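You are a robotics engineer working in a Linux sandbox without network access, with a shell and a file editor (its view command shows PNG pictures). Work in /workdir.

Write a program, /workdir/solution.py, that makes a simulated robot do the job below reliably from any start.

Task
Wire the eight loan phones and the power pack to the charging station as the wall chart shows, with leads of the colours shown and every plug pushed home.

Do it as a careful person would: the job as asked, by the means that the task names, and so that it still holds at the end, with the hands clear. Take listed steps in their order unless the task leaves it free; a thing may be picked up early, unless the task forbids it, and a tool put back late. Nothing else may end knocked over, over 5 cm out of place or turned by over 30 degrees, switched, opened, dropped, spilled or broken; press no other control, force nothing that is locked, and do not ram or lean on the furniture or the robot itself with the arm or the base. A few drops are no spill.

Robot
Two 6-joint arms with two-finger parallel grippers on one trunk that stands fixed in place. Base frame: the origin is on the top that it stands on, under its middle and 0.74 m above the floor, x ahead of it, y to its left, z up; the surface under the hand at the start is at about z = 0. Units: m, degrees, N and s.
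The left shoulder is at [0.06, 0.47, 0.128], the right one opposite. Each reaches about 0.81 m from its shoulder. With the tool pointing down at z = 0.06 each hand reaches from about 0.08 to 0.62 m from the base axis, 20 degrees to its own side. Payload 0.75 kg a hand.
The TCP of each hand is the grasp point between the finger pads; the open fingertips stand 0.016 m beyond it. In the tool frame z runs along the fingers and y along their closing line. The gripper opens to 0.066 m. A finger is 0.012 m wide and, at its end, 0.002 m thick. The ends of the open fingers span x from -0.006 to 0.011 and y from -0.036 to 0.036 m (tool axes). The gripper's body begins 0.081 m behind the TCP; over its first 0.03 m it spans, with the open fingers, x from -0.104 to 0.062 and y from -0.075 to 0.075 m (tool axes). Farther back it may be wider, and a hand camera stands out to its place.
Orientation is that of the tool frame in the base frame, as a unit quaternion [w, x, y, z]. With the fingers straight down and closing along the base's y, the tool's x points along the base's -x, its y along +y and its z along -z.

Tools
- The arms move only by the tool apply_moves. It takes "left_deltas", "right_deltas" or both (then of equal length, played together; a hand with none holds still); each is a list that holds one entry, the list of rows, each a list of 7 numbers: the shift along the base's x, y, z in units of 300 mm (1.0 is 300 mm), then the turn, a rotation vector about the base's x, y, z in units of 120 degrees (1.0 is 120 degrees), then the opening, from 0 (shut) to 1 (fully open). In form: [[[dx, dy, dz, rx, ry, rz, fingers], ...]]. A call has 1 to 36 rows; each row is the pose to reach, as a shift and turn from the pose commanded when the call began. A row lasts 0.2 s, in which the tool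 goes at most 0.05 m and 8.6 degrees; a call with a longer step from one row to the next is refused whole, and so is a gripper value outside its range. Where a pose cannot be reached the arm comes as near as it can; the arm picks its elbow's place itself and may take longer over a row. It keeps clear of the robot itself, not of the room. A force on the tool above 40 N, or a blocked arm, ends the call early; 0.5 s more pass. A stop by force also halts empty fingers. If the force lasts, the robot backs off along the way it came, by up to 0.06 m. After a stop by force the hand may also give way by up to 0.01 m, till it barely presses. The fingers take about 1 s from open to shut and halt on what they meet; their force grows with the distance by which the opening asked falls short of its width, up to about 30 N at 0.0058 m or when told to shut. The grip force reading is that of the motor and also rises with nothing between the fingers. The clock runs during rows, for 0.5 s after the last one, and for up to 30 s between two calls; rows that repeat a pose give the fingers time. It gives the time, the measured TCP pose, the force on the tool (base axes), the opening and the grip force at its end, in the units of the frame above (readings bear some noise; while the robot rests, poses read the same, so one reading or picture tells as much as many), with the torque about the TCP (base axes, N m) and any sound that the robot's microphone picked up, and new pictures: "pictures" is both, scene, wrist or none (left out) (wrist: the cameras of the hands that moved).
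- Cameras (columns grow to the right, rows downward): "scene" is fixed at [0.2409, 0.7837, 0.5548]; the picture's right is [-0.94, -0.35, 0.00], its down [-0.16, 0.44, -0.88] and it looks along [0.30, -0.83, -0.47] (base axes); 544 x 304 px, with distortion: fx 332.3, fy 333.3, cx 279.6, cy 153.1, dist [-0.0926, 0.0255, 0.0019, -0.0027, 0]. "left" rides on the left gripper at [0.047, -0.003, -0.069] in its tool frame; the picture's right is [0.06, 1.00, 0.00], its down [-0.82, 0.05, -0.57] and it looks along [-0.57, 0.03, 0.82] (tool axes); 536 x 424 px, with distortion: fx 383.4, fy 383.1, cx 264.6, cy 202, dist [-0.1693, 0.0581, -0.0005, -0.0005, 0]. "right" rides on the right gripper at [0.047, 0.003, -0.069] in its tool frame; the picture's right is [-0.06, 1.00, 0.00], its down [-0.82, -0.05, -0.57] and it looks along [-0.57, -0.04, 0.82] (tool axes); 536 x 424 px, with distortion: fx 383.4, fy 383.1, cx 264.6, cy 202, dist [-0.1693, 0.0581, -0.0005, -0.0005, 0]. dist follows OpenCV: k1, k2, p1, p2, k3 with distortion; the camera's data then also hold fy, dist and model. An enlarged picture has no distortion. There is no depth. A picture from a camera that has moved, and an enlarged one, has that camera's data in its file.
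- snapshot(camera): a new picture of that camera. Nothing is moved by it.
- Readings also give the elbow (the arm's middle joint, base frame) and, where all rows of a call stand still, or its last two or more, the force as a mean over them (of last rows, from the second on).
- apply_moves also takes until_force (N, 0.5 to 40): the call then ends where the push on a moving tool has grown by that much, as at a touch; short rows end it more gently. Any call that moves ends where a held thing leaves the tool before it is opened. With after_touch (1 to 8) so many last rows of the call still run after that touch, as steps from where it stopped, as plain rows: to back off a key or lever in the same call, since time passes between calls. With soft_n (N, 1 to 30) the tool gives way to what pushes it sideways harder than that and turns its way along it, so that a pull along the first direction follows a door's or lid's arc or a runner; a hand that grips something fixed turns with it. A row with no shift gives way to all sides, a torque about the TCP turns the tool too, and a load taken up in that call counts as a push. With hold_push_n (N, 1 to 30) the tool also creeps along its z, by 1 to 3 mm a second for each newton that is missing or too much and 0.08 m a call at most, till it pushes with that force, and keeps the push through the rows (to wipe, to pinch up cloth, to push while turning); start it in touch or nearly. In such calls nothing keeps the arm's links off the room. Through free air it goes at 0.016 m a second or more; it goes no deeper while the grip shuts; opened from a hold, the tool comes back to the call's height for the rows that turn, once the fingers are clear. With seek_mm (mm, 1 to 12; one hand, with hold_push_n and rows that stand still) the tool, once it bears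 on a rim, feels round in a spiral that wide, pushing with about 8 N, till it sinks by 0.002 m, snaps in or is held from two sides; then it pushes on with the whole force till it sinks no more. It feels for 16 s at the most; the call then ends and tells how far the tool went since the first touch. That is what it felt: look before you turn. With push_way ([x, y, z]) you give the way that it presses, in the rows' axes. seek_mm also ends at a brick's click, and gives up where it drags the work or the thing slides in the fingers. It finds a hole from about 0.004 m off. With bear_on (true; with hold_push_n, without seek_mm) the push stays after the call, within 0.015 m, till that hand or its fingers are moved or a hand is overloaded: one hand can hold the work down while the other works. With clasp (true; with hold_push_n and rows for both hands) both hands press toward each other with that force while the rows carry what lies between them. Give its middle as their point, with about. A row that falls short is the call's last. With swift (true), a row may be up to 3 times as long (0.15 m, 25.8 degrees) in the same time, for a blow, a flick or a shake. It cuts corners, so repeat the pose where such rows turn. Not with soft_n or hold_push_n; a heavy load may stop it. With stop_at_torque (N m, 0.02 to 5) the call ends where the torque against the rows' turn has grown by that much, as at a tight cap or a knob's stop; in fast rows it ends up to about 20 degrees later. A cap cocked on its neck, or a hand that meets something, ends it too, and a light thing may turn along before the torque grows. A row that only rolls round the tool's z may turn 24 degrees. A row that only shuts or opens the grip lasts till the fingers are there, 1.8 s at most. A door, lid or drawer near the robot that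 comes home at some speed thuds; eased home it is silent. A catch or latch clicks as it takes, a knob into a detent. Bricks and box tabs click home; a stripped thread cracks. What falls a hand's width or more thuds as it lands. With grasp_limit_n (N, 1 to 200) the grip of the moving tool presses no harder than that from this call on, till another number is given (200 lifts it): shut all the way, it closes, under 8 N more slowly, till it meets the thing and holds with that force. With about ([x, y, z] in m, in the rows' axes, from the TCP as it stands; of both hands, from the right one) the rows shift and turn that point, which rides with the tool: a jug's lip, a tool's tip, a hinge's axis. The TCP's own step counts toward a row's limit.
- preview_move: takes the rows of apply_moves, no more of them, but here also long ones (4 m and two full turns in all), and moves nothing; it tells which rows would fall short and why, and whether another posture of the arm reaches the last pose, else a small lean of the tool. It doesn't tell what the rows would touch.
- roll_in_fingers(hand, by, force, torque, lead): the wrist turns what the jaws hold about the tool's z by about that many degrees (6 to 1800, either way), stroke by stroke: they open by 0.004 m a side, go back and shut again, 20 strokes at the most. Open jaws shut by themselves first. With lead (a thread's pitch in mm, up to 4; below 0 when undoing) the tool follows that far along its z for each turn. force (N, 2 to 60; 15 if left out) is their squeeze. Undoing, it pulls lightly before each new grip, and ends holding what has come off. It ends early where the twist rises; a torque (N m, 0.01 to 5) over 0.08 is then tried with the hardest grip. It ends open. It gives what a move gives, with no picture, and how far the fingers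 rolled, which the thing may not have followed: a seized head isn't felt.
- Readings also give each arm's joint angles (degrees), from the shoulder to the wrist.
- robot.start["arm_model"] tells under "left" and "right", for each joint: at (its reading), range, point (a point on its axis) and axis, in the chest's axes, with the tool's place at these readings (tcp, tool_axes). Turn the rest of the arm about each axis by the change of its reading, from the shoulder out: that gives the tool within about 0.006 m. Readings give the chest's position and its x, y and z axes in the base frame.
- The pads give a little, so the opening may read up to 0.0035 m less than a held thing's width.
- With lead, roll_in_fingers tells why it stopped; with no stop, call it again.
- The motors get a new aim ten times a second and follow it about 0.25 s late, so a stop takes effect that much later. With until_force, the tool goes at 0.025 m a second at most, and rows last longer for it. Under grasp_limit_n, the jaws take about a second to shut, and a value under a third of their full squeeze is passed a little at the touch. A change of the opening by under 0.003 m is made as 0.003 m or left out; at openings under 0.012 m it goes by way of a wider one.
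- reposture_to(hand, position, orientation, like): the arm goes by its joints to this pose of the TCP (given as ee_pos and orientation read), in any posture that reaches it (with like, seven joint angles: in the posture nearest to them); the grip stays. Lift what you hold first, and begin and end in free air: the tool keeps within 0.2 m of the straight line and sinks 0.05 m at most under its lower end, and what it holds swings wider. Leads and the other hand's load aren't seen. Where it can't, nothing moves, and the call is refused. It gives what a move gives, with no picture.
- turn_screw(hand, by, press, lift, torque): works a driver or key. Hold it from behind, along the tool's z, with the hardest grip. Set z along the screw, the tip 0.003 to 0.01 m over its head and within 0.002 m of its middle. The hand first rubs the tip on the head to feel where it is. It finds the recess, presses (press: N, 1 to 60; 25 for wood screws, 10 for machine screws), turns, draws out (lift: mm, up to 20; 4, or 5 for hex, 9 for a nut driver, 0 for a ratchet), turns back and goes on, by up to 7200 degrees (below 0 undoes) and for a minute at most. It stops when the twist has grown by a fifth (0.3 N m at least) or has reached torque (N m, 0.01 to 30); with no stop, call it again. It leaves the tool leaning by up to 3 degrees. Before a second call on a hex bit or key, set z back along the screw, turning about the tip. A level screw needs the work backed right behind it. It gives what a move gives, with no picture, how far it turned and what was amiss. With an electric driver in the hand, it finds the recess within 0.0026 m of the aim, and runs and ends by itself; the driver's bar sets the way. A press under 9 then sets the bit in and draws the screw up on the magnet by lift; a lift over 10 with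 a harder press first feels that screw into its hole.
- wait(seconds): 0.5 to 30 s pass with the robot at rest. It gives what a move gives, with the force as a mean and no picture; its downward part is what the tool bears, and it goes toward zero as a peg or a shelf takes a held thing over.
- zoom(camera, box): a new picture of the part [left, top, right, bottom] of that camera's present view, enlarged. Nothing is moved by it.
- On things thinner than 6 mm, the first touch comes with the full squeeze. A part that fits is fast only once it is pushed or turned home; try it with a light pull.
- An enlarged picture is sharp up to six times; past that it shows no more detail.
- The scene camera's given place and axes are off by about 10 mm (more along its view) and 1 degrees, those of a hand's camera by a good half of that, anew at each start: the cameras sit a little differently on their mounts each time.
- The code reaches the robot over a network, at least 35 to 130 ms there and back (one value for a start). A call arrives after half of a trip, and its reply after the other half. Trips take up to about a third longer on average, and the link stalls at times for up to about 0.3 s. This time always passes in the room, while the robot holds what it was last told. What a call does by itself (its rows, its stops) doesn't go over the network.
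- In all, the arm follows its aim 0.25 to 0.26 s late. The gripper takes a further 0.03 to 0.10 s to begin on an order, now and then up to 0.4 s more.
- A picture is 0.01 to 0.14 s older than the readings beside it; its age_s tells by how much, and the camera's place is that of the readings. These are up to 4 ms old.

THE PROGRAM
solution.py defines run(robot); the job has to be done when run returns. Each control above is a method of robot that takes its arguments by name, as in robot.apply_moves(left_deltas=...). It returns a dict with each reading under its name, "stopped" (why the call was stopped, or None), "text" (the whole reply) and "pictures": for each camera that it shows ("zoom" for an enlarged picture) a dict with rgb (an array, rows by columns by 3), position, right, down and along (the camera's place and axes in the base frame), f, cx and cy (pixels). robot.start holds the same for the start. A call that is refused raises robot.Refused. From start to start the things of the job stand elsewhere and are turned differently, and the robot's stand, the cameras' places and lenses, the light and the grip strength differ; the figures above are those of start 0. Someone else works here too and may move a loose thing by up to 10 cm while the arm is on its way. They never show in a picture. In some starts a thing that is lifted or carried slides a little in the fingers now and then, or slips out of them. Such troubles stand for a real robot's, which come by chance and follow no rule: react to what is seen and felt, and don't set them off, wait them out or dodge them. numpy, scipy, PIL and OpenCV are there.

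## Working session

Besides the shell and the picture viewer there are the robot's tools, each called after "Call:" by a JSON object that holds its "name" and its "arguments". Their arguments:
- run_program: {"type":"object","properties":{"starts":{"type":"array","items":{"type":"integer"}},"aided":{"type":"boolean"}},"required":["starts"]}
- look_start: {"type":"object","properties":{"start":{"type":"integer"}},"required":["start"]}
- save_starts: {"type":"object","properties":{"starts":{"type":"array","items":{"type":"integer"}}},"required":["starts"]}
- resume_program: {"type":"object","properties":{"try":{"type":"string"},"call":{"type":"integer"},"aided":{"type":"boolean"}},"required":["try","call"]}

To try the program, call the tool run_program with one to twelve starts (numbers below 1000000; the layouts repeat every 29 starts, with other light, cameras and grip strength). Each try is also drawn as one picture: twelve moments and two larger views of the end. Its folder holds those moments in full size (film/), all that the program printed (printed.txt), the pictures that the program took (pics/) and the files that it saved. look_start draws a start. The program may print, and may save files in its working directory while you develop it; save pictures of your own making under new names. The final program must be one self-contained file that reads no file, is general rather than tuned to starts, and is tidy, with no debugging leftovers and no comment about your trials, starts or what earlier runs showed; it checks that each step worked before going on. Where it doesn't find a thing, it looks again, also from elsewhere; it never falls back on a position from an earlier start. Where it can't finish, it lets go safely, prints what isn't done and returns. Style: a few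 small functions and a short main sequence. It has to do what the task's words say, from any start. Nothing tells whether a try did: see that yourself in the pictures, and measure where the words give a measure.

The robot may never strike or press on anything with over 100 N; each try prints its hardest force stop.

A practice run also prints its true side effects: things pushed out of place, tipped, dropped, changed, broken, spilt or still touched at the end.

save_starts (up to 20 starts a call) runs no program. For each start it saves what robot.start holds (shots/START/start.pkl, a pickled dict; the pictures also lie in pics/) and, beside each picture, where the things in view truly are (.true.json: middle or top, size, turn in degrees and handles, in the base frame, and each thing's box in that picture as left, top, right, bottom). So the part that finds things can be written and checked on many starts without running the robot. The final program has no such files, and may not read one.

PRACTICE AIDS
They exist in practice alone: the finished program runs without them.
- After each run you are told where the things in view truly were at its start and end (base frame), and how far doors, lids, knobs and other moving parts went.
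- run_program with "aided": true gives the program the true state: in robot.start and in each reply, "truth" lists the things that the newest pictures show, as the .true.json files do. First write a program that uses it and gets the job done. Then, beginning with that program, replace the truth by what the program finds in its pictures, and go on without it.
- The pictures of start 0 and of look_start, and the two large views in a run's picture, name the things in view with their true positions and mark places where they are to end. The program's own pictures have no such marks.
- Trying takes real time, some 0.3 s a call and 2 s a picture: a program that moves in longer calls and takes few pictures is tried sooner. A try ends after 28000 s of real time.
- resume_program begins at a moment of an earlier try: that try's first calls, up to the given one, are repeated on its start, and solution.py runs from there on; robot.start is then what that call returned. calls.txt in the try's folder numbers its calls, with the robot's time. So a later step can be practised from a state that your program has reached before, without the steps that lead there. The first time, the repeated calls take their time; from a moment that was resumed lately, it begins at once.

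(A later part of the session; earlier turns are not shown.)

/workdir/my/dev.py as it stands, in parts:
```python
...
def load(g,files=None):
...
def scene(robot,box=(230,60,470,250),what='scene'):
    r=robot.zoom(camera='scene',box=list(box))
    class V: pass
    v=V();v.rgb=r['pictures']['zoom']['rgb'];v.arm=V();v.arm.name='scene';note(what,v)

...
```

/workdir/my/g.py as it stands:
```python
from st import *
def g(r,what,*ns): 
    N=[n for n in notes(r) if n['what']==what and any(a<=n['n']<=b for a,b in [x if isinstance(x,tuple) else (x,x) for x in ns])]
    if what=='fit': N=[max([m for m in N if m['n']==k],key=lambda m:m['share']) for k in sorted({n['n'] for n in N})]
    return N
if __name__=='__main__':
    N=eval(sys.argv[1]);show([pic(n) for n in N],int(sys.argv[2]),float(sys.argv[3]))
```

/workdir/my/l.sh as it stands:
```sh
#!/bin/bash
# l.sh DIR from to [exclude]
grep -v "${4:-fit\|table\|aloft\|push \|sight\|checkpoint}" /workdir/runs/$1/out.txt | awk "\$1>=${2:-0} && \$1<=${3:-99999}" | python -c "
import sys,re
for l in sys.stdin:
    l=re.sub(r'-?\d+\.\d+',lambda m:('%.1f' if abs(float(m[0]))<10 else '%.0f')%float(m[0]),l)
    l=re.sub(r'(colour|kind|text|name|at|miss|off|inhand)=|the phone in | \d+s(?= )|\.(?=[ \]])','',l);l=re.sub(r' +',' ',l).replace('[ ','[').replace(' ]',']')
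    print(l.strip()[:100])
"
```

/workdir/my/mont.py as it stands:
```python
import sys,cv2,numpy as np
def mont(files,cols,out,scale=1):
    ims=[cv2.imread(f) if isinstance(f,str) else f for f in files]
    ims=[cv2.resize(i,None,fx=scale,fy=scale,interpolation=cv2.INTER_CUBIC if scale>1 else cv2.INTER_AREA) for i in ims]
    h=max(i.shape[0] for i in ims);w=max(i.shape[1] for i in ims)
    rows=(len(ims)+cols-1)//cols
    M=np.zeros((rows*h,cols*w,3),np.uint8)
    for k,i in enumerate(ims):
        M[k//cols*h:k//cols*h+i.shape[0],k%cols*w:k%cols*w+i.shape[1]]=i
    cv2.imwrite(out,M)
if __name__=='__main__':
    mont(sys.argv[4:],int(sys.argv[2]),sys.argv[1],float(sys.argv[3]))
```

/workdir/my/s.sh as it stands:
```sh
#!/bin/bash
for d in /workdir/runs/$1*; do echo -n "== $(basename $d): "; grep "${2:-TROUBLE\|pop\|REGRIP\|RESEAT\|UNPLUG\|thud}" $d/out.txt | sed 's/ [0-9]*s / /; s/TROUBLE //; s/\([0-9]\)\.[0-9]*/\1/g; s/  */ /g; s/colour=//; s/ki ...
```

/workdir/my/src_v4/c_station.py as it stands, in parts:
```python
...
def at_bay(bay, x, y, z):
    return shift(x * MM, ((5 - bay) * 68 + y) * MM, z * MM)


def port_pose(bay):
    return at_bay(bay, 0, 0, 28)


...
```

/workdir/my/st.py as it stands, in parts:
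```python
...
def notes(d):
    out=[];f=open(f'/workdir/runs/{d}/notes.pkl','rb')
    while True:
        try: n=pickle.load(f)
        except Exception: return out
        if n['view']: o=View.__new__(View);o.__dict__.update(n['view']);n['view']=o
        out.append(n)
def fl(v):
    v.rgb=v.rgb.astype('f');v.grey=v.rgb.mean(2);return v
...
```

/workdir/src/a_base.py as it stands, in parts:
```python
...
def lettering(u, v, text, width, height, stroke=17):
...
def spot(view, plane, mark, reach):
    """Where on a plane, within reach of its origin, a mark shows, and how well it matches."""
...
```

```bash
cd /workdir; ls runs | tail -12; ls runs/034_start7 | head -50 | tr '\n' ' '; cat my/st.py; nproc; free -g | head -2; bash my/s.sh 034
```

```text
029_start22
029_start4
030_start21
031_start21
032_start21
033_start21
034_start0
034_start22
034_start26
034_start3
034_start7
034_start9
calls.txt film film.png joints.pkl log.pkl notes.pkl out.txt pics printed.txt solution.py state100.pkl state119.pkl state138.pkl state158.pkl state203.pkl state242.pkl state272.pkl state306.pkl state356.pkl state36.pkl state395.pkl state81.pkl import sys;sys.path.insert(0,'/workdir/my')
from dev import *;load(globals())
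from mont import mont
def state(s,run='006'):
    d=f'/workdir/runs/{run}_start{s}/'
    st=pickle.load(open(d+'state.pkl','rb'))
    vs=[]
    for v in st['views']:
        o=View.__new__(View);o.__dict__.update(v);vs.append(o)
    st['views']=vs
    return st
def show(ims,cols=3,scale=1,out='/workdir/my/m.png'):
    L=[]
    for i in ims:
        i=np.asarray(i)
        if i.dtype==bool: i=i*255
        i=np.clip(i,0,255).astype('uint8')
        L.append(np.ascontiguousarray(i[...,::-1]) if i.ndim==3 else np.dstack([i]*3))
    mont(L,cols,out,scale)
def kept(d,name='views.pkl'):
    st=pickle.load(open(f'/workdir/runs/{d}/{name}','rb'));vs=[]
    for v in st['views']:
        o=View.__new__(View);o.__dict__.update(v);o.rgb=o.rgb.astype('f');o.grey=o.rgb.mean(2);vs.append(o)
    st['views']=vs
    return st
def wire(img,view,T,lo,hi,col=(0,255,0),k=1):
    P=np.array(list(itertools.product(*zip(lo,hi))))*MM
    px=(view.project(carry(T,P))+0.5)*k-0.5
    for i in range(8):
        for b in (1,2,4):
            if not i&b: cv2.line(img,tuple((px[i]*16).astype(int)),tuple((px[i|b]*16).astype(int)),col,1,cv2.LINE_AA,4)
    return img
def u8(v): return np.ascontiguousarray(v.rgb.astype('uint8'))
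def draw(im,v,pose,kind,col=(0,255,0)):
    P,N=outline(v,pose,kind)
    for p in v.project(carry(pose,P)): cv2.circle(im,tuple((p*16).astype(int)),16,col,-1,cv2.LINE_AA,4)
    l,w,h=kind.pin/MM
    return wire(im,v,pose,(0,-w/2,-h/2),(l,w/2,h/2),col)
def old(s):
    """overhead+chart views of run 006 in the station frame"""
    st=state(s);W=shift(0,0,.0042)@inv(st['station'])
    for v in st['views']: v.pose=W@v.pose;v.rgb=v.rgb.astype('f')
    return st['views']
def notes(d):
    out=[];f=open(f'/workdir/runs/{d}/notes.pkl','rb')
    while True:
        try: n=pickle.load(f)
        except Exception: return out
        if n['view']: o=View.__new__(View);o.__dict__.update(n['view']);n['view']=o
        out.append(n)
def fl(v):
    v.rgb=v.rgb.astype('f');v.grey=v.rgb.mean(2);return v
KN={k.name:k for k in (WIDE,NARROW,BARREL)}
def pic(n):
    v=fl(n['view']);im=u8(v)
    if 'pose' in n and 'kind' in n: draw(im,v,n['pose'],KN[n['kind']])
    for c,k,T,cr in n.get('_plugs',()):
        if v.inside(v.project(T[:3,3]),-20): draw(im,v,T,KN[k],(255,0,255) if cr>=1 else (0,255,0) if k!='narrow' else (0,200,255))
    if n['what'] in('side','raw','over','table','pack'): im=np.ascontiguousarray(im[::-1,::-1])
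    cv2.putText(im,'%d %s %s'%(n['n'],n['what'],'%.2f'%n['share'] if 'share' in n else ''),(5,25),0,.8,(0,255,255),2)
    return im
def joints(d):
    f=open(f'/workdir/runs/{d}/joints.pkl','rb');J=[]
    while True:
        try: J.append(pickle.load(f))
        except EOFError: return J
2
               total        used        free      shared  buff/cache   available
Mem:               3           0           2           0           1           3
== 034_start0: 165 REGRIP;517 RESEAT port 1;524 reply heard: pop;
== 034_start22: 67 REGRIP;117 REGRIP;245 no red plug lies where one was seen;297 the plug had to be laid down again;349 a plug is out of both arms' reach;366 a plug is out of both arms' reach;383 a plug is out of both arms' reach;400 a plug is out of both arms' reach;417 a plug is out of both arms' reach;434 a plug is out of both arms' reach;
== 034_start26: 167 REGRIP;235 no red plug lies where one was seen;325 REGRIP;426 REGRIP;443 REGRIP;635 RESEAT port 1;642 reply heard: pop;712 RESEAT port 1;719 reply heard: pop;
== 034_start3: 97 REGRIP;133 no white plug lies where one was seen;260 REGRIP;426 the plug had to be laid down again;488 the plug had to be laid down again;664 out of the left camera's sight;690 out of the left camera's sight;716 out of the left camera's sight;720 RESEAT port 2;726 reply heard: pop;759 out of the left camera's sight;787 out of the left camera's sight;
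== 034_start7: 72 a move was cut short;96 a narrow plug was taken for a wide one;115 a narrow plug was taken for a wide one;134 a narrow plug was taken for a wide one;154 a move was cut short;238 a move was cut short;259 REGRIP;386 bay 5 does not show;415 the plug had to be laid down again;
== 034_start9: 385 UNPLUG port 7;391 reply heard: pop;443 RESEAT port 2;450 reply heard: pop;
```

View /workdir/runs/034_start0/film.png

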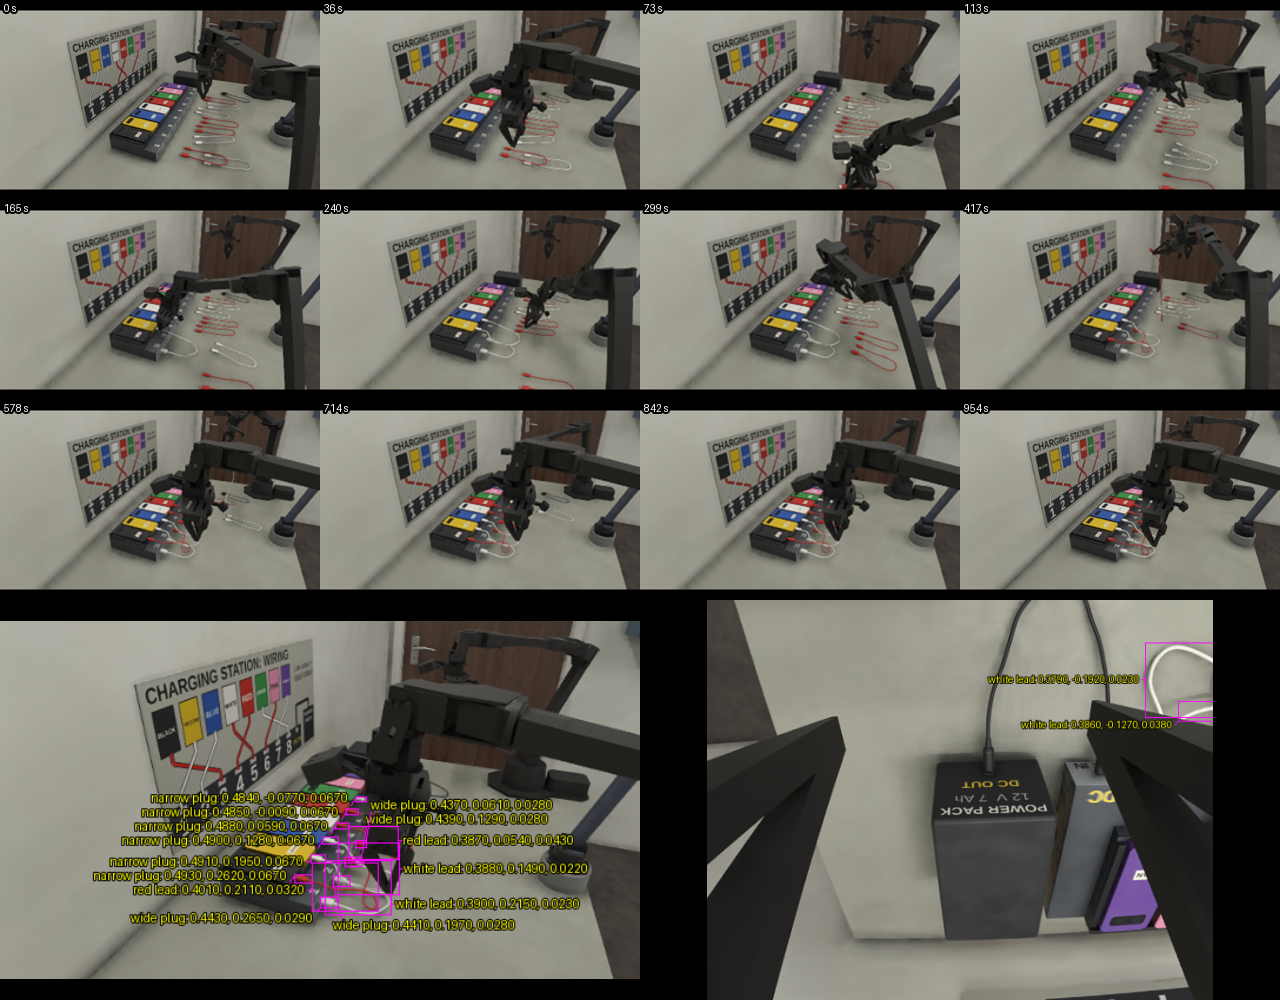

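```bash
cd /workdir/my; cat ../runs/034_start0/printed.txt | cut -c1-300 | head; python g.py "g('034_start7','table',(36,52))" 3 1
```

```text
All leads are wired and their plugs are home.
real 1716 cpu 65
```

View /workdir/my/m.png

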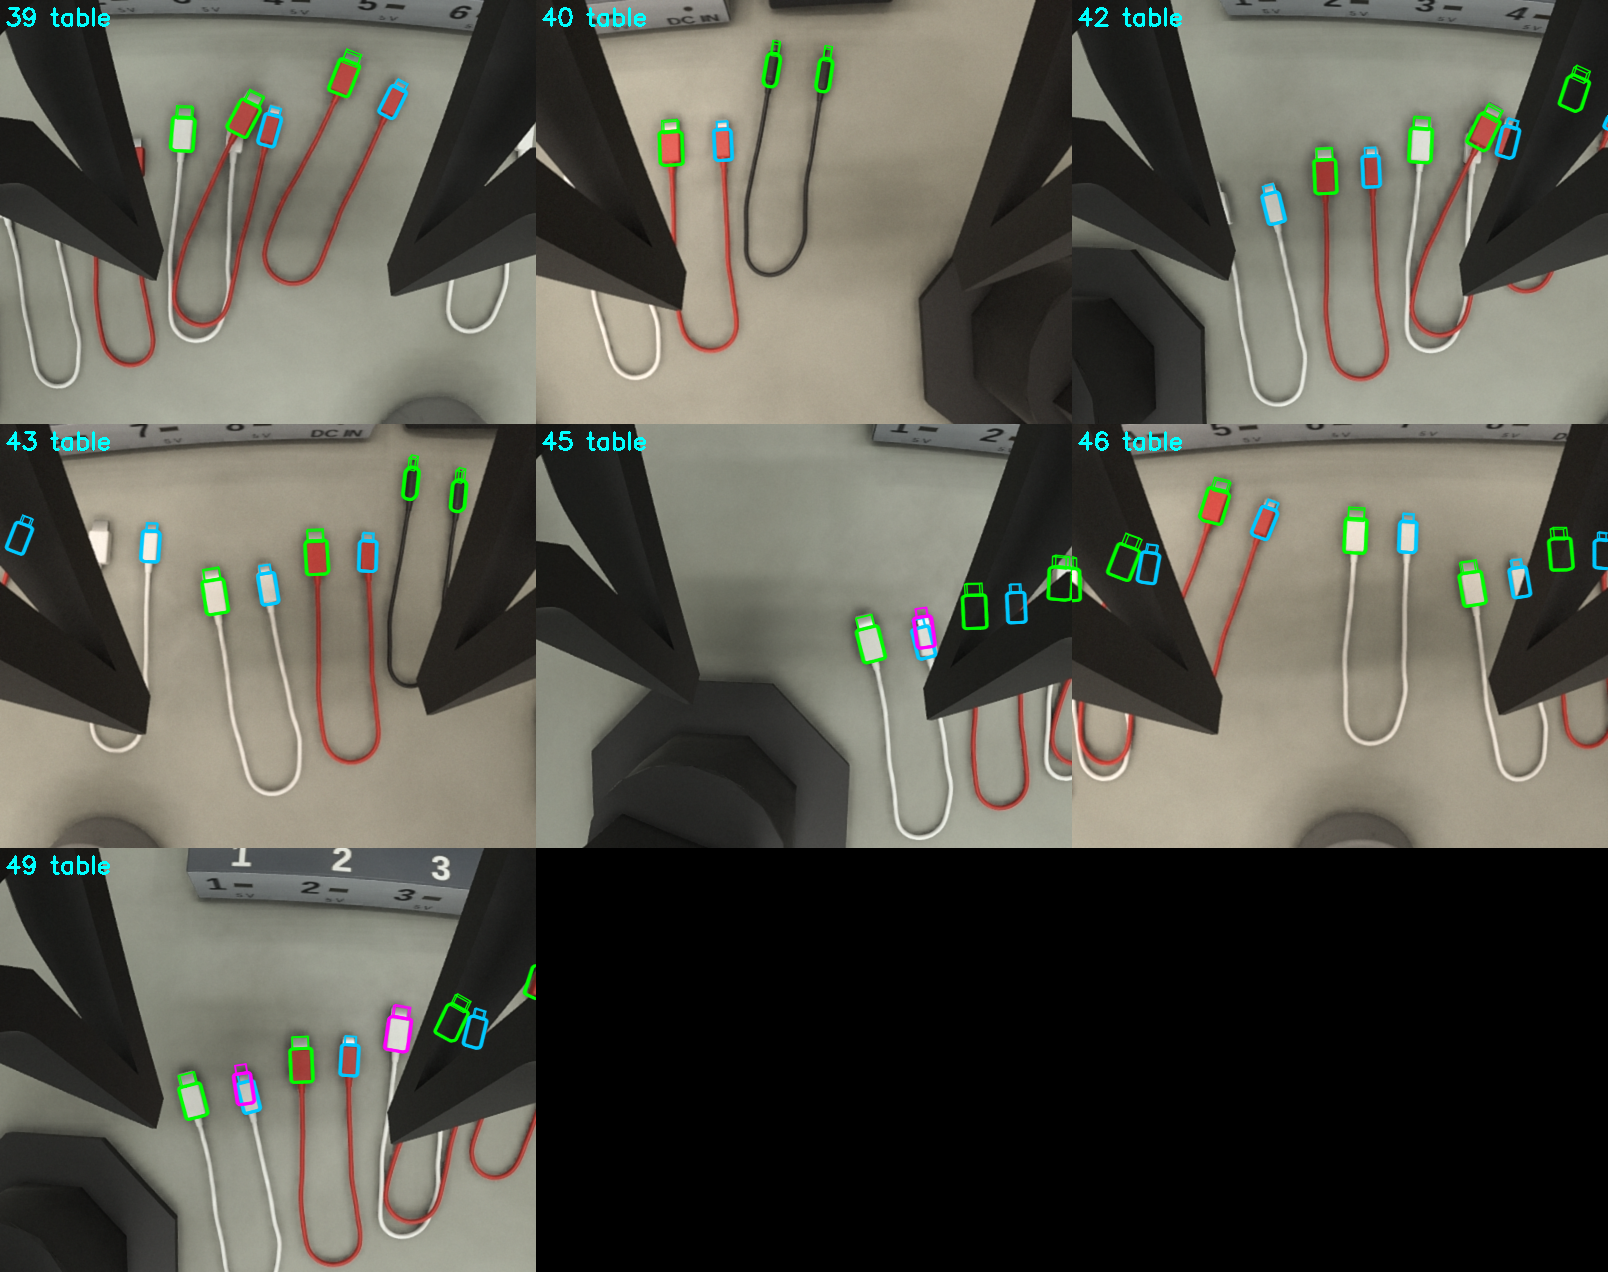

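```bash
cd /workdir; ls shots | tr '\n' ' '; ls shots/0 shots/0/pics; python - <<'E'
import json,glob
d=json.load(open(glob.glob('/workdir/shots/0/pics/*scene.true.json')[0]))
d=d if isinstance(d,list) else d.get('things',d)
print([x.get('name') for x in d]); print(d[0])
E
cd my; cat c.py; python c.py 034 | head -40
```

```text
0 1 10 11 12 13 14 15 16 17 18 19 2 20 21 22 23 24 25 26 27 28 3 4 5 6 7 8 9 shots/0:
pics
start.pkl

shots/0/pics:
000_left.json
000_left.png
000_left.true.json
000_right.json
000_right.png
000_right.true.json
000_scene.json
000_scene.png
000_scene.true.json
['white lead', 'wide plug', 'narrow plug', 'red lead', 'wide plug', 'narrow plug', 'white lead', 'wide plug', 'narrow plug', 'red lead', 'wide plug', 'narrow plug', 'red lead', 'wide plug', 'narrow plug', 'white lead']
{'name': 'white lead', 'centre': [0.19, 0.214, 0.002], 'corners': [[0.267, 0.203, 0.004], [0.26, 0.243, 0.004], [0.13, 0.22, 0.002], [0.135, 0.192, 0.002]], 'top_z': 0.004, 'box': [361, 246, 428, 273]}
import sys,re,glob
for d in sorted(glob.glob(f'/workdir/runs/{sys.argv[1]}*')):
    L=[l for l in open(d+'/out.txt') if ' check ' in l]
    R=[(int(l.split()[0]),float(re.search(r'share=(\S+)',l)[1]),[float(x) for x in re.search(r'off=\[(.*?)\]',l)[1].split()],re.search('name=(.*?) off',l)[1][-6:],float(re.search(r'empty=(\S+)',l)[1])) for l in L]
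    if R:
        x=sorted(r[2][0] for r in R);m=x[len(x)//2]
        print(d.split('/')[-1],len(R),'median %.1f'%m,'; '.join('%d %s s%.2f x%.1f tilt%.0f yaw%.0f e%.1f'%(r[0],r[3],r[1],r[2][0],r[2][4],r[2][5],r[4]) for r in R if r[1]<.5 or r[2][0]<m-.7 or abs(r[2][5])>2 or r[4]>.7))
034_start0 38 median 0.7 469 port 1 s0.93 x-1.2 tilt1 yaw-1 e0.0; 479 port 3 s0.49 x1.1 tilt0 yaw1 e0.0; 535 port 1 s0.93 x-0.7 tilt3 yaw-0 e0.0; 537  bay 1 s0.92 x-0.2 tilt-1 yaw2 e0.0
034_start26 63 median 0.9 583 port 1 s0.93 x-1.1 tilt1 yaw-0 e0.0; 589 port 2 s0.57 x-2.0 tilt2 yaw0 e0.0; 595 port 3 s0.57 x-0.2 tilt1 yaw-0 e0.0; 605 port 5 s0.93 x0.1 tilt2 yaw-0 e0.0; 615 port 7 s0.57 x-0.2 tilt1 yaw0 e0.0; 621 port 8 s0.65 x-1.0 tilt2 yaw-0 e0.0; 661 port 1 s0.91 x-0.8 tilt3 yaw0 e0.0; 663  bay 1 s0.92 x0.5 tilt-3 yaw-11 e0.0; 667 port 2 s0.57 x-0.8 tilt0 yaw0 e0.0; 673 port 3 s0.55 x-0.6 tilt1 yaw-0 e0.0; 692 port 7 s0.59 x-1.4 tilt2 yaw-0 e0.0; 698 port 8 s0.65 x-1.0 tilt1 yaw-0 e0.0; 731 port 1 s0.92 x-0.7 tilt1 yaw0 e0.0; 733  bay 1 s0.92 x-0.2 tilt-3 yaw-12 e0.0; 737 port 2 s0.57 x-0.8 tilt0 yaw0 e0.0; 739 port 2 s0.63 x0.1 tilt0 yaw0 e0.0; 743 port 3 s0.55 x-0.4 tilt1 yaw-0 e0.0; 762 port 7 s0.60 x-0.6 tilt1 yaw-0 e0.0
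034_start3 57 median 0.6 649 port 2 s0.74 x-1.7 tilt2 yaw1 e0.0; 661 port 5 s0.91 x-0.2 tilt1 yaw-1 e0.0; 676 port 2 s0.67 x-1.0 tilt1 yaw0 e0.0; 686  bay 5 s0.91 x-0.9 tilt0 yaw-0 e0.0; 688 port 5 s0.92 x-0.4 tilt1 yaw-1 e0.0; 702 port 2 s0.66 x-1.3 tilt1 yaw0 e0.0; 714 port 5 s0.91 x-0.2 tilt1 yaw-1 e0.0; 741  bay 2 s0.92 x0.7 tilt-0 yaw-2 e0.0; 743 port 2 s0.93 x-0.7 tilt3 yaw-0 e0.0; 757 port 5 s0.90 x-0.3 tilt1 yaw-1 e0.0; 765 port 1 s0.93 x-0.2 tilt1 yaw-1 e0.0; 769  bay 2 s0.92 x0.7 tilt-0 yaw-2 e0.0; 771 port 2 s0.93 x-0.7 tilt3 yaw-0 e0.0
034_start9 48 median 0.7 408  bay 1 s0.92 x1.3 tilt0 yaw3 e0.0; 412 port 2 s0.56 x-1.1 tilt0 yaw1 e0.0; 414 port 2 s0.83 x-1.2 tilt1 yaw1 e0.0; 428 port 5 s0.62 x-0.4 tilt3 yaw-0 e0.0; 461 port 1 s0.93 x-0.1 tilt1 yaw-0 e0.0; 463  bay 1 s0.92 x0.9 tilt0 yaw3 e0.0; 621  bay 1 s0.92 x0.6 tilt0 yaw3 e0.0; 627 port 2 s0.64 x-0.1 tilt1 yaw-0 e0.0; 631 port 3 s0.57 x-0.9 tilt3 yaw-1 e0.0; 641 port 5 s0.64 x-0.1 tilt3 yaw-0 e0.0; 655 port 8 s0.93 x-0.3 tilt1 yaw-0 e0.0
```

```bash
cd /workdir/my; python g.py "g('034_start26','check',581,583,589,663,661,733)+g('034_start9','check',408,412)" 4 0.7
```

```text
(no output)
```

View /workdir/my/m.png

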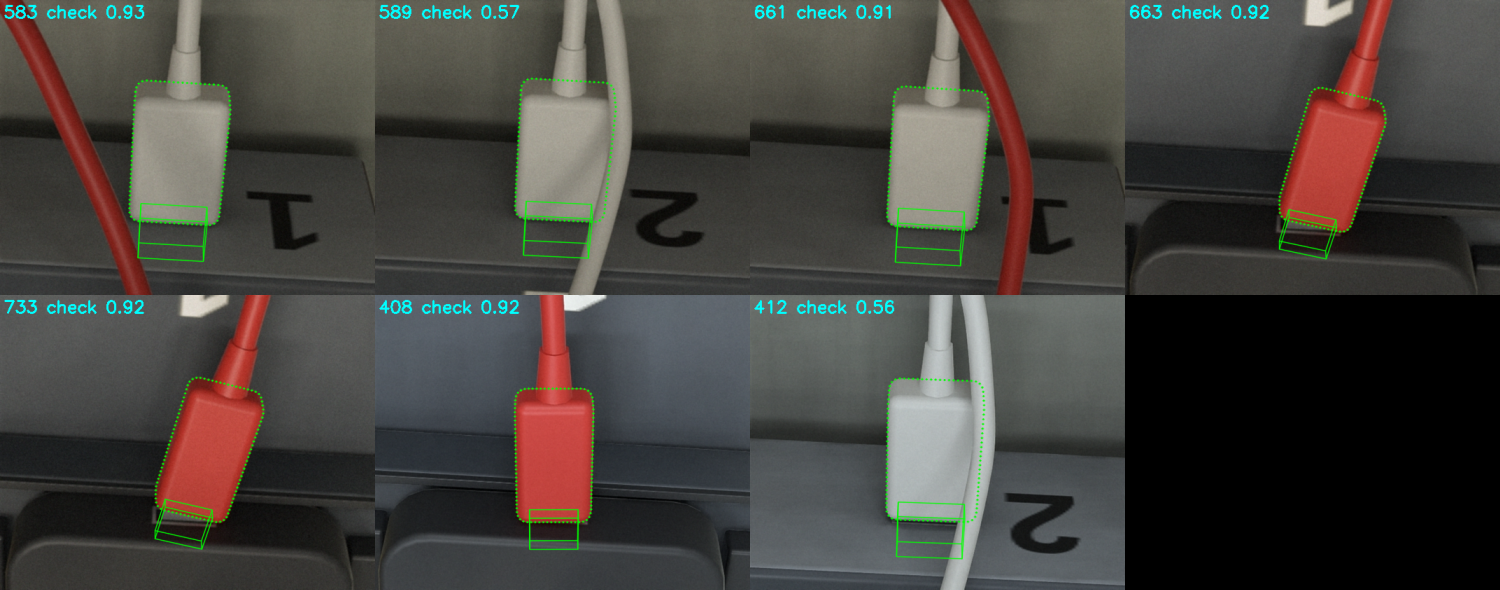

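```bash
cd /workdir/my; cat > t6.py <<'E'
from st import *
R=[];ims=[]
for d in '034_start0','034_start26','034_start9','034_start3':
  for n in notes(d):
    if n['what']=='check' and n['name'].startswith('port'):
        v=fl(n['view']);bay=int(n['name'][-1]);pl=at_bay(bay,0,20,28)@UPRIGHT
        res=[]
        for sc in (.7,.8,.9):
            mark=((16*sc,22*sc),lambda u,w:-lettering(u,w,str(bay),12*sc,17.5*sc))
            p,s=spot(v,pl,mark,3*MM);res.append((s,sc,p))
        s,sc,p=max(res,key=FIRST)
        if p is None: R.append((bay,0,0,0,0,n['off'][0],n['share']));continue
        o=(p-port_pose(bay)[:3,3])/MM
        R.append((bay,s,sc,o[1],o[2],n['off'][0],n['share']))
R=np.array(R);print(len(R),(R[:,1]>.6).mean())
for b in BAYS:
    r=R[(R[:,0]==b)&(R[:,1]>.5)];print(b,len(r),(R[:,0]==b).sum(),np.median(r[:,1:],0),r[:,3:6].std(0))
r=R[R[:,1]>.6];A=np.c_[r[:,4],np.ones(len(r))];c=np.linalg.lstsq(A,r[:,5],rcond=None)[0];e=r[:,5]-A@c;print(c,e.std(),np.sort(e)[[0,1,2,-3,-2,-1]])
E
python t6.py
```

```text
109 0.25688073394495414
1 13 13 [ 0.79  0.8  21.7   2.78 -0.1   0.93] [0.69 0.54 0.72]
2 18 18 [ 0.55  0.9  20.02  1.29 -0.69  0.65] [0.55 0.63 0.82]
3 23 23 [ 0.56  0.9  20.04 -0.55  0.43  0.61] [0.42 0.6  0.5 ]
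4 12 13 [ 0.59  0.7  17.09 -1.56  0.68  0.88] [1.96 0.81 0.36]
5 11 14 [ 0.52  0.9  19.74  0.14  0.09  0.91] [0.22 0.71 0.55]
6 13 13 [ 0.57  0.9  20.29  1.33  1.08  0.93] [0.84 0.57 0.34]
7 9 9 [ 0.84  0.9  19.84  2.4   0.63  0.71] [0.72 1.1  0.8 ]
8 6 6 [ 0.56  0.9  20.04  0.01  0.2   0.69] [0.24 1.38 0.84]
[-0.    0.13] 0.7082717015233313 [-1.5  -1.29 -1.24  0.91  1.03  1.2 ]
```

```bash
cd /workdir/my; bash l.sh 034_start7 47 275 | grep -v "peck\|SEATED\|snap" | tr '\n' ';'; python g.py "g('034_start7','fit',(69,72),96,115,(150,154),(235,238))+g('034_start7','table',(66,68),(92,94),(231,234))" 4 0.7
```

```text
51 lies [-113 225 3.0 0.1 0.8 6.0] pitch=22 arm=left crowding=32;52 down [-0.2 0.6 -0.2 0.0 -0.2 -0.3];53 grasp width=15 [3.3 0 1.9] lean=23;53 PARK red wide [-230 71 4.4 0 0 0];66 lies [-141 263 2.9 -0.2 1.8 15] pitch=22 arm=left crowding=1.4;67 down [-0.3 0.1 0.4 -0.2 0.1 -0.3];68 grasp width=11 [2.9 0 0.7] lean=24;68 PARK white narrow [-180 232 3.6 0 0 0];72 reply stopped in row 5 (left hand): the force on the tool passed its limit at 45 N (the readings ;72 TROUBLE a move was cut short;96 TROUBLE a narrow plug was taken for a wide one;115 TROUBLE a narrow plug was taken for a wide one;134 TROUBLE a narrow plug was taken for a wide one;153 lies [-184 208 2.3 1.7 4.3 -29] pitch=0.0 arm=left crowding=140;154 reply stopped in row 8 (left hand): the force on the tool passed its limit at 57 N (the readings;154 TROUBLE a move was cut short;173 lies [-66 -75 3.7 0.1 1.2 -6.4] pitch=22 arm=left crowding=0.2;174 down [-0.3 0.6 -0.2 0.2 -0.4 -0.4];175 grasp width=15 [2.9 0 1.3] lean=24;191 landed [-7.5 -28 3.6 0 0 -42] crowding=79;193 lies [-76 166 3.1 0.6 1.5 -40] pitch=22 arm=left crowding=79;194 down [-0.4 -0.5 -0.0 -0.1 0.1 0.0];195 grasp width=11 [3.2 0 1.0] lean=24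;208 lies [-86 151 3.9 0.1 1.2 -1.1] pitch=22 arm=left crowding=6.1;209 down [-0.5 0.3 0.3 -0.1 0.1 -0.5];210 grasp width=15 [2.3 0 1.0] lean=23;210 PARK white wide [-230 197 4.4 0 0 0];222 lies [-68 96 3.5 0.5 0.8 -41] pitch=22 arm=left crowding=116;223 down [1.3 -2.2 6.0 -0.8 -0.5 -0.5];224 grasp width=15 [5.2 0 5.4] lean=24;224 PARK red wide [-180 171 4.4 0 0 0];237 lies [-185 204 3.3 1.3 2.5 -29] pitch=0.0 arm=left crowding=167;238 reply stopped in row 7 (left hand): the force on the tool passed its limit at 49 N (the readings;238 TROUBLE a move was cut short;257 lies [-229 197 3.5 1.1 7.7 -13] pitch=22 arm=left crowding=70;258 down [-0.0 -0.6 0.3 -0.2 -0.1 -0.4];259 grasp width=16 [4.1 0 -1.2] lean=25;259 REGRIP;259 PARK white wide [-90 -36 4.4 0 0 0];
```

View /workdir/my/m.png

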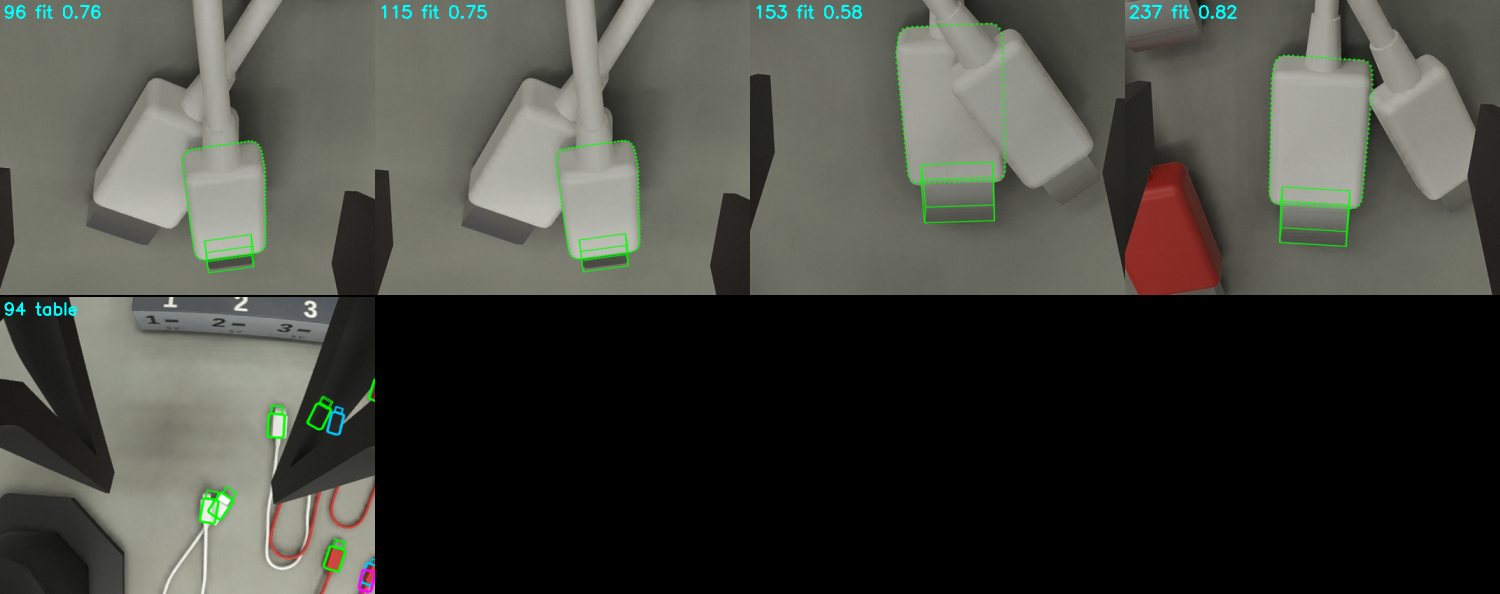

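```bash
cd /workdir/my; for s in 0 22 26 3 9; do echo "== $s"; bash l.sh 034_start$s 0 9999 | grep -B3 "REGRIP\|laid down" | grep -v "^--\|REGRIP\|TROUBLE" | sed 's/^[0-9]* down/ d/; s/^[0-9]* grasp/ g/; s/crowding/cr/' | tr '\n' ' ' | sed 's/lean=[0-9.-]*/&\n/g'; done; for s in 0 22 26 3 9 7; do echo -n "$s: "; grep "PARK" ../runs/034_start$s/out.txt | wc -l; done
```

```text
== 0
163 lies [-181 358 3.0 -0.5 7.1 7.8] pitch=0.0 arm=left cr=24  d [-1.6 -0.2 1.5 -0.2 -0.2 -0.4]  g width=15 [1.3 0 0.7] lean=3.0
 == 22
65 lies [-49 356 4.4 -0.7 0.7 7.9] pitch=-11 arm=left cr=4.0  d [0.2 0.2 1.6 -0.0 -0.2 0.2]  g width=15 [3.1 0 2.3] lean=-11
 115 lies [-99 109 4.3 -0.1 0.6 -5.8] pitch=11 arm=left cr=6.8  d [-0.4 0.1 -0.3 0.3 -0.2 -0.5]  g width=15 [2.5 0 0.5] lean=12
 295 lies [-73 -47 2.9 0.6 0.9 -38] pitch=11 arm=right cr=15  d [-2.2 -0.4 -0.2 -0.1 0.2 0.3]  g width=11 [1.9 0 1.1] lean=13
 == 26
165 lies [-200 241 2.4 3.6 9.8 -39] pitch=11 arm=left cr=6.1  d [0.1 -0.1 0.4 -0.2 -0.0 0.0]  g width=15 [3.2 0 0.2] lean=15
 323 lies [-231 -174 2.6 3.3 7.7 -43] pitch=0.0 arm=right cr=97  d [0.3 0.5 1.7 0.3 -0.1 -0.2]  g width=15 [3.4 0 0.8] lean=2.9
 424 lies [-160 -65 3.9 -1.6 9.6 20] pitch=0.0 arm=right cr=43  d [-0.4 -0.5 -0.3 -0.1 0.0 0.1]  g width=15 [2.8 0 -1.0] lean=2.8
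 441 lies [-191 -137 3.7 1.2 8.6 -17] pitch=0.0 arm=right cr=0.0  d [-0.6 0.0 -0.2 -0.1 -0.2 0.1]  g width=15 [2.8 0 -0.8] lean=3.2
 == 3
95 lies [-220 527 4.2 0.4 0.9 -50] pitch=22 arm=left cr=93  d [1.0 -0.1 5.0 0.0 -0.4 -0.2]  g width=15 [6.0 0 5.3] lean=23
 258 lies [-181 293 3.7 0.9 9.7 -10] pitch=0.0 arm=left cr=56  d [-1.5 1.2 1.0 -0.1 0.3 0.1]  g width=15 [1.2 0 -0.2] lean=2.7
 424 lies [-48 -95 2.8 0.2 0.8 -25] pitch=22 arm=left cr=0.5  d [-1.8 -2.6 3.5 -0.3 0.2 0.2]  g width=11 [2.8 0 4.7] lean=23
 486 lies [-47 -184 2.8 0.2 0.7 -43] pitch=22 arm=right cr=4.3  d [-0.5 -0.1 5.5 -0.4 -0.6 0.3]  g width=11 [3.4 0 5.9] lean=23
 == 9
0: 7
22: 6
26: 11
3: 10
9: 8
7: 6
```

```bash
cd /workdir/my; cat t3.py; python t3.py 034_start3 423 426; python t3.py 034_start3 485 488;  python t3.py 034_start3 94 97; python g.py "g('034_start3','fit',424,486,95)+g('034_start3','table',(420,423),(482,485))" 5 0.55
```

```text
from st import *
d=sys.argv[1];a,b=int(sys.argv[2]),int(sys.argv[3])
f=open(f'/workdir/runs/{d}/joints.pkl','rb');J=[]
while True:
    try: J.append(pickle.load(f))
    except EOFError: break
L=pickle.load(open(f'/workdir/runs/{d}/log.pkl','rb'))
for j in J:
    if a<=j['n']<=b:
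        r=L[j['n']-(J[-1]['n']-max(i for i,x in enumerate(L) if x[0]=='apply_moves'))][2]
        print(j['n'],j['arm'],j['who'][-2],len(j['aims']),'q',j['q']/DEG,'aim-q',(j['aims'][-1]-j['q'])/DEG,'F',r[j['arm']+'_ft_force'],j['ok'])
423 left examine 8 q [ 62.04  43.11  59.19 -15.4   59.33  44.78] aim-q [ 0.02  1.02  1.68 -0.5  -1.06  0.56] F [2.6, -4.9, 5.9] True
425 left close 7 q [ 60.91  48.8   55.52 -15.03  56.72  43.48] aim-q [-0.22  1.35  1.14 -0.42 -0.77 -0.12] F [2.3, -5.9, 6.0] True
426 left close 1 q [ 60.94  48.82  55.61 -15.31  56.6   43.53] aim-q [-0.24  1.33  1.05 -0.14 -0.65 -0.17] F [1.7, -4.0, 8.0] True
485 right examine 10 q [ 57.18  32.34  78.57 -26.81  72.04 104.14] aim-q [-0.33  1.33  1.37  0.64 -0.89  0.41] F [1.3, 2.8, 4.9] True
487 right close 8 q [ 54.71  34.74  81.82 -27.67  66.55 104.97] aim-q [-0.33  1.75  0.38  0.55 -0.78 -0.02] F [1.2, 3.0, 4.6] True
488 right close 1 q [ 54.66  34.79  81.98 -27.69  66.31 104.98] aim-q [-0.27  1.7   0.22  0.58 -0.54 -0.03] F [2.2, 6.9, 7.0] True
94 left examine 25 q [ -62.29  -15.71  145.14   24.13   59.   -123.07] aim-q [ 0.27  1.05  0.92  0.31 -1.47 -0.27] F [-1.0, 2.3, 6.2] True
96 left close 7 q [ -56.51   -9.96  148.61   28.15   49.1  -125.41] aim-q [ 0.13  1.65  0.77  0.27 -1.36 -0.38] F [-9.8, -1.8, 31.9] True
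97 left close 1 q [ -56.09   -9.73  148.65   28.92   48.54 -125.34] aim-q [-0.28  1.42  0.74 -0.51 -0.8  -0.45] F [-5.7, -5.8, 21.7] True
```

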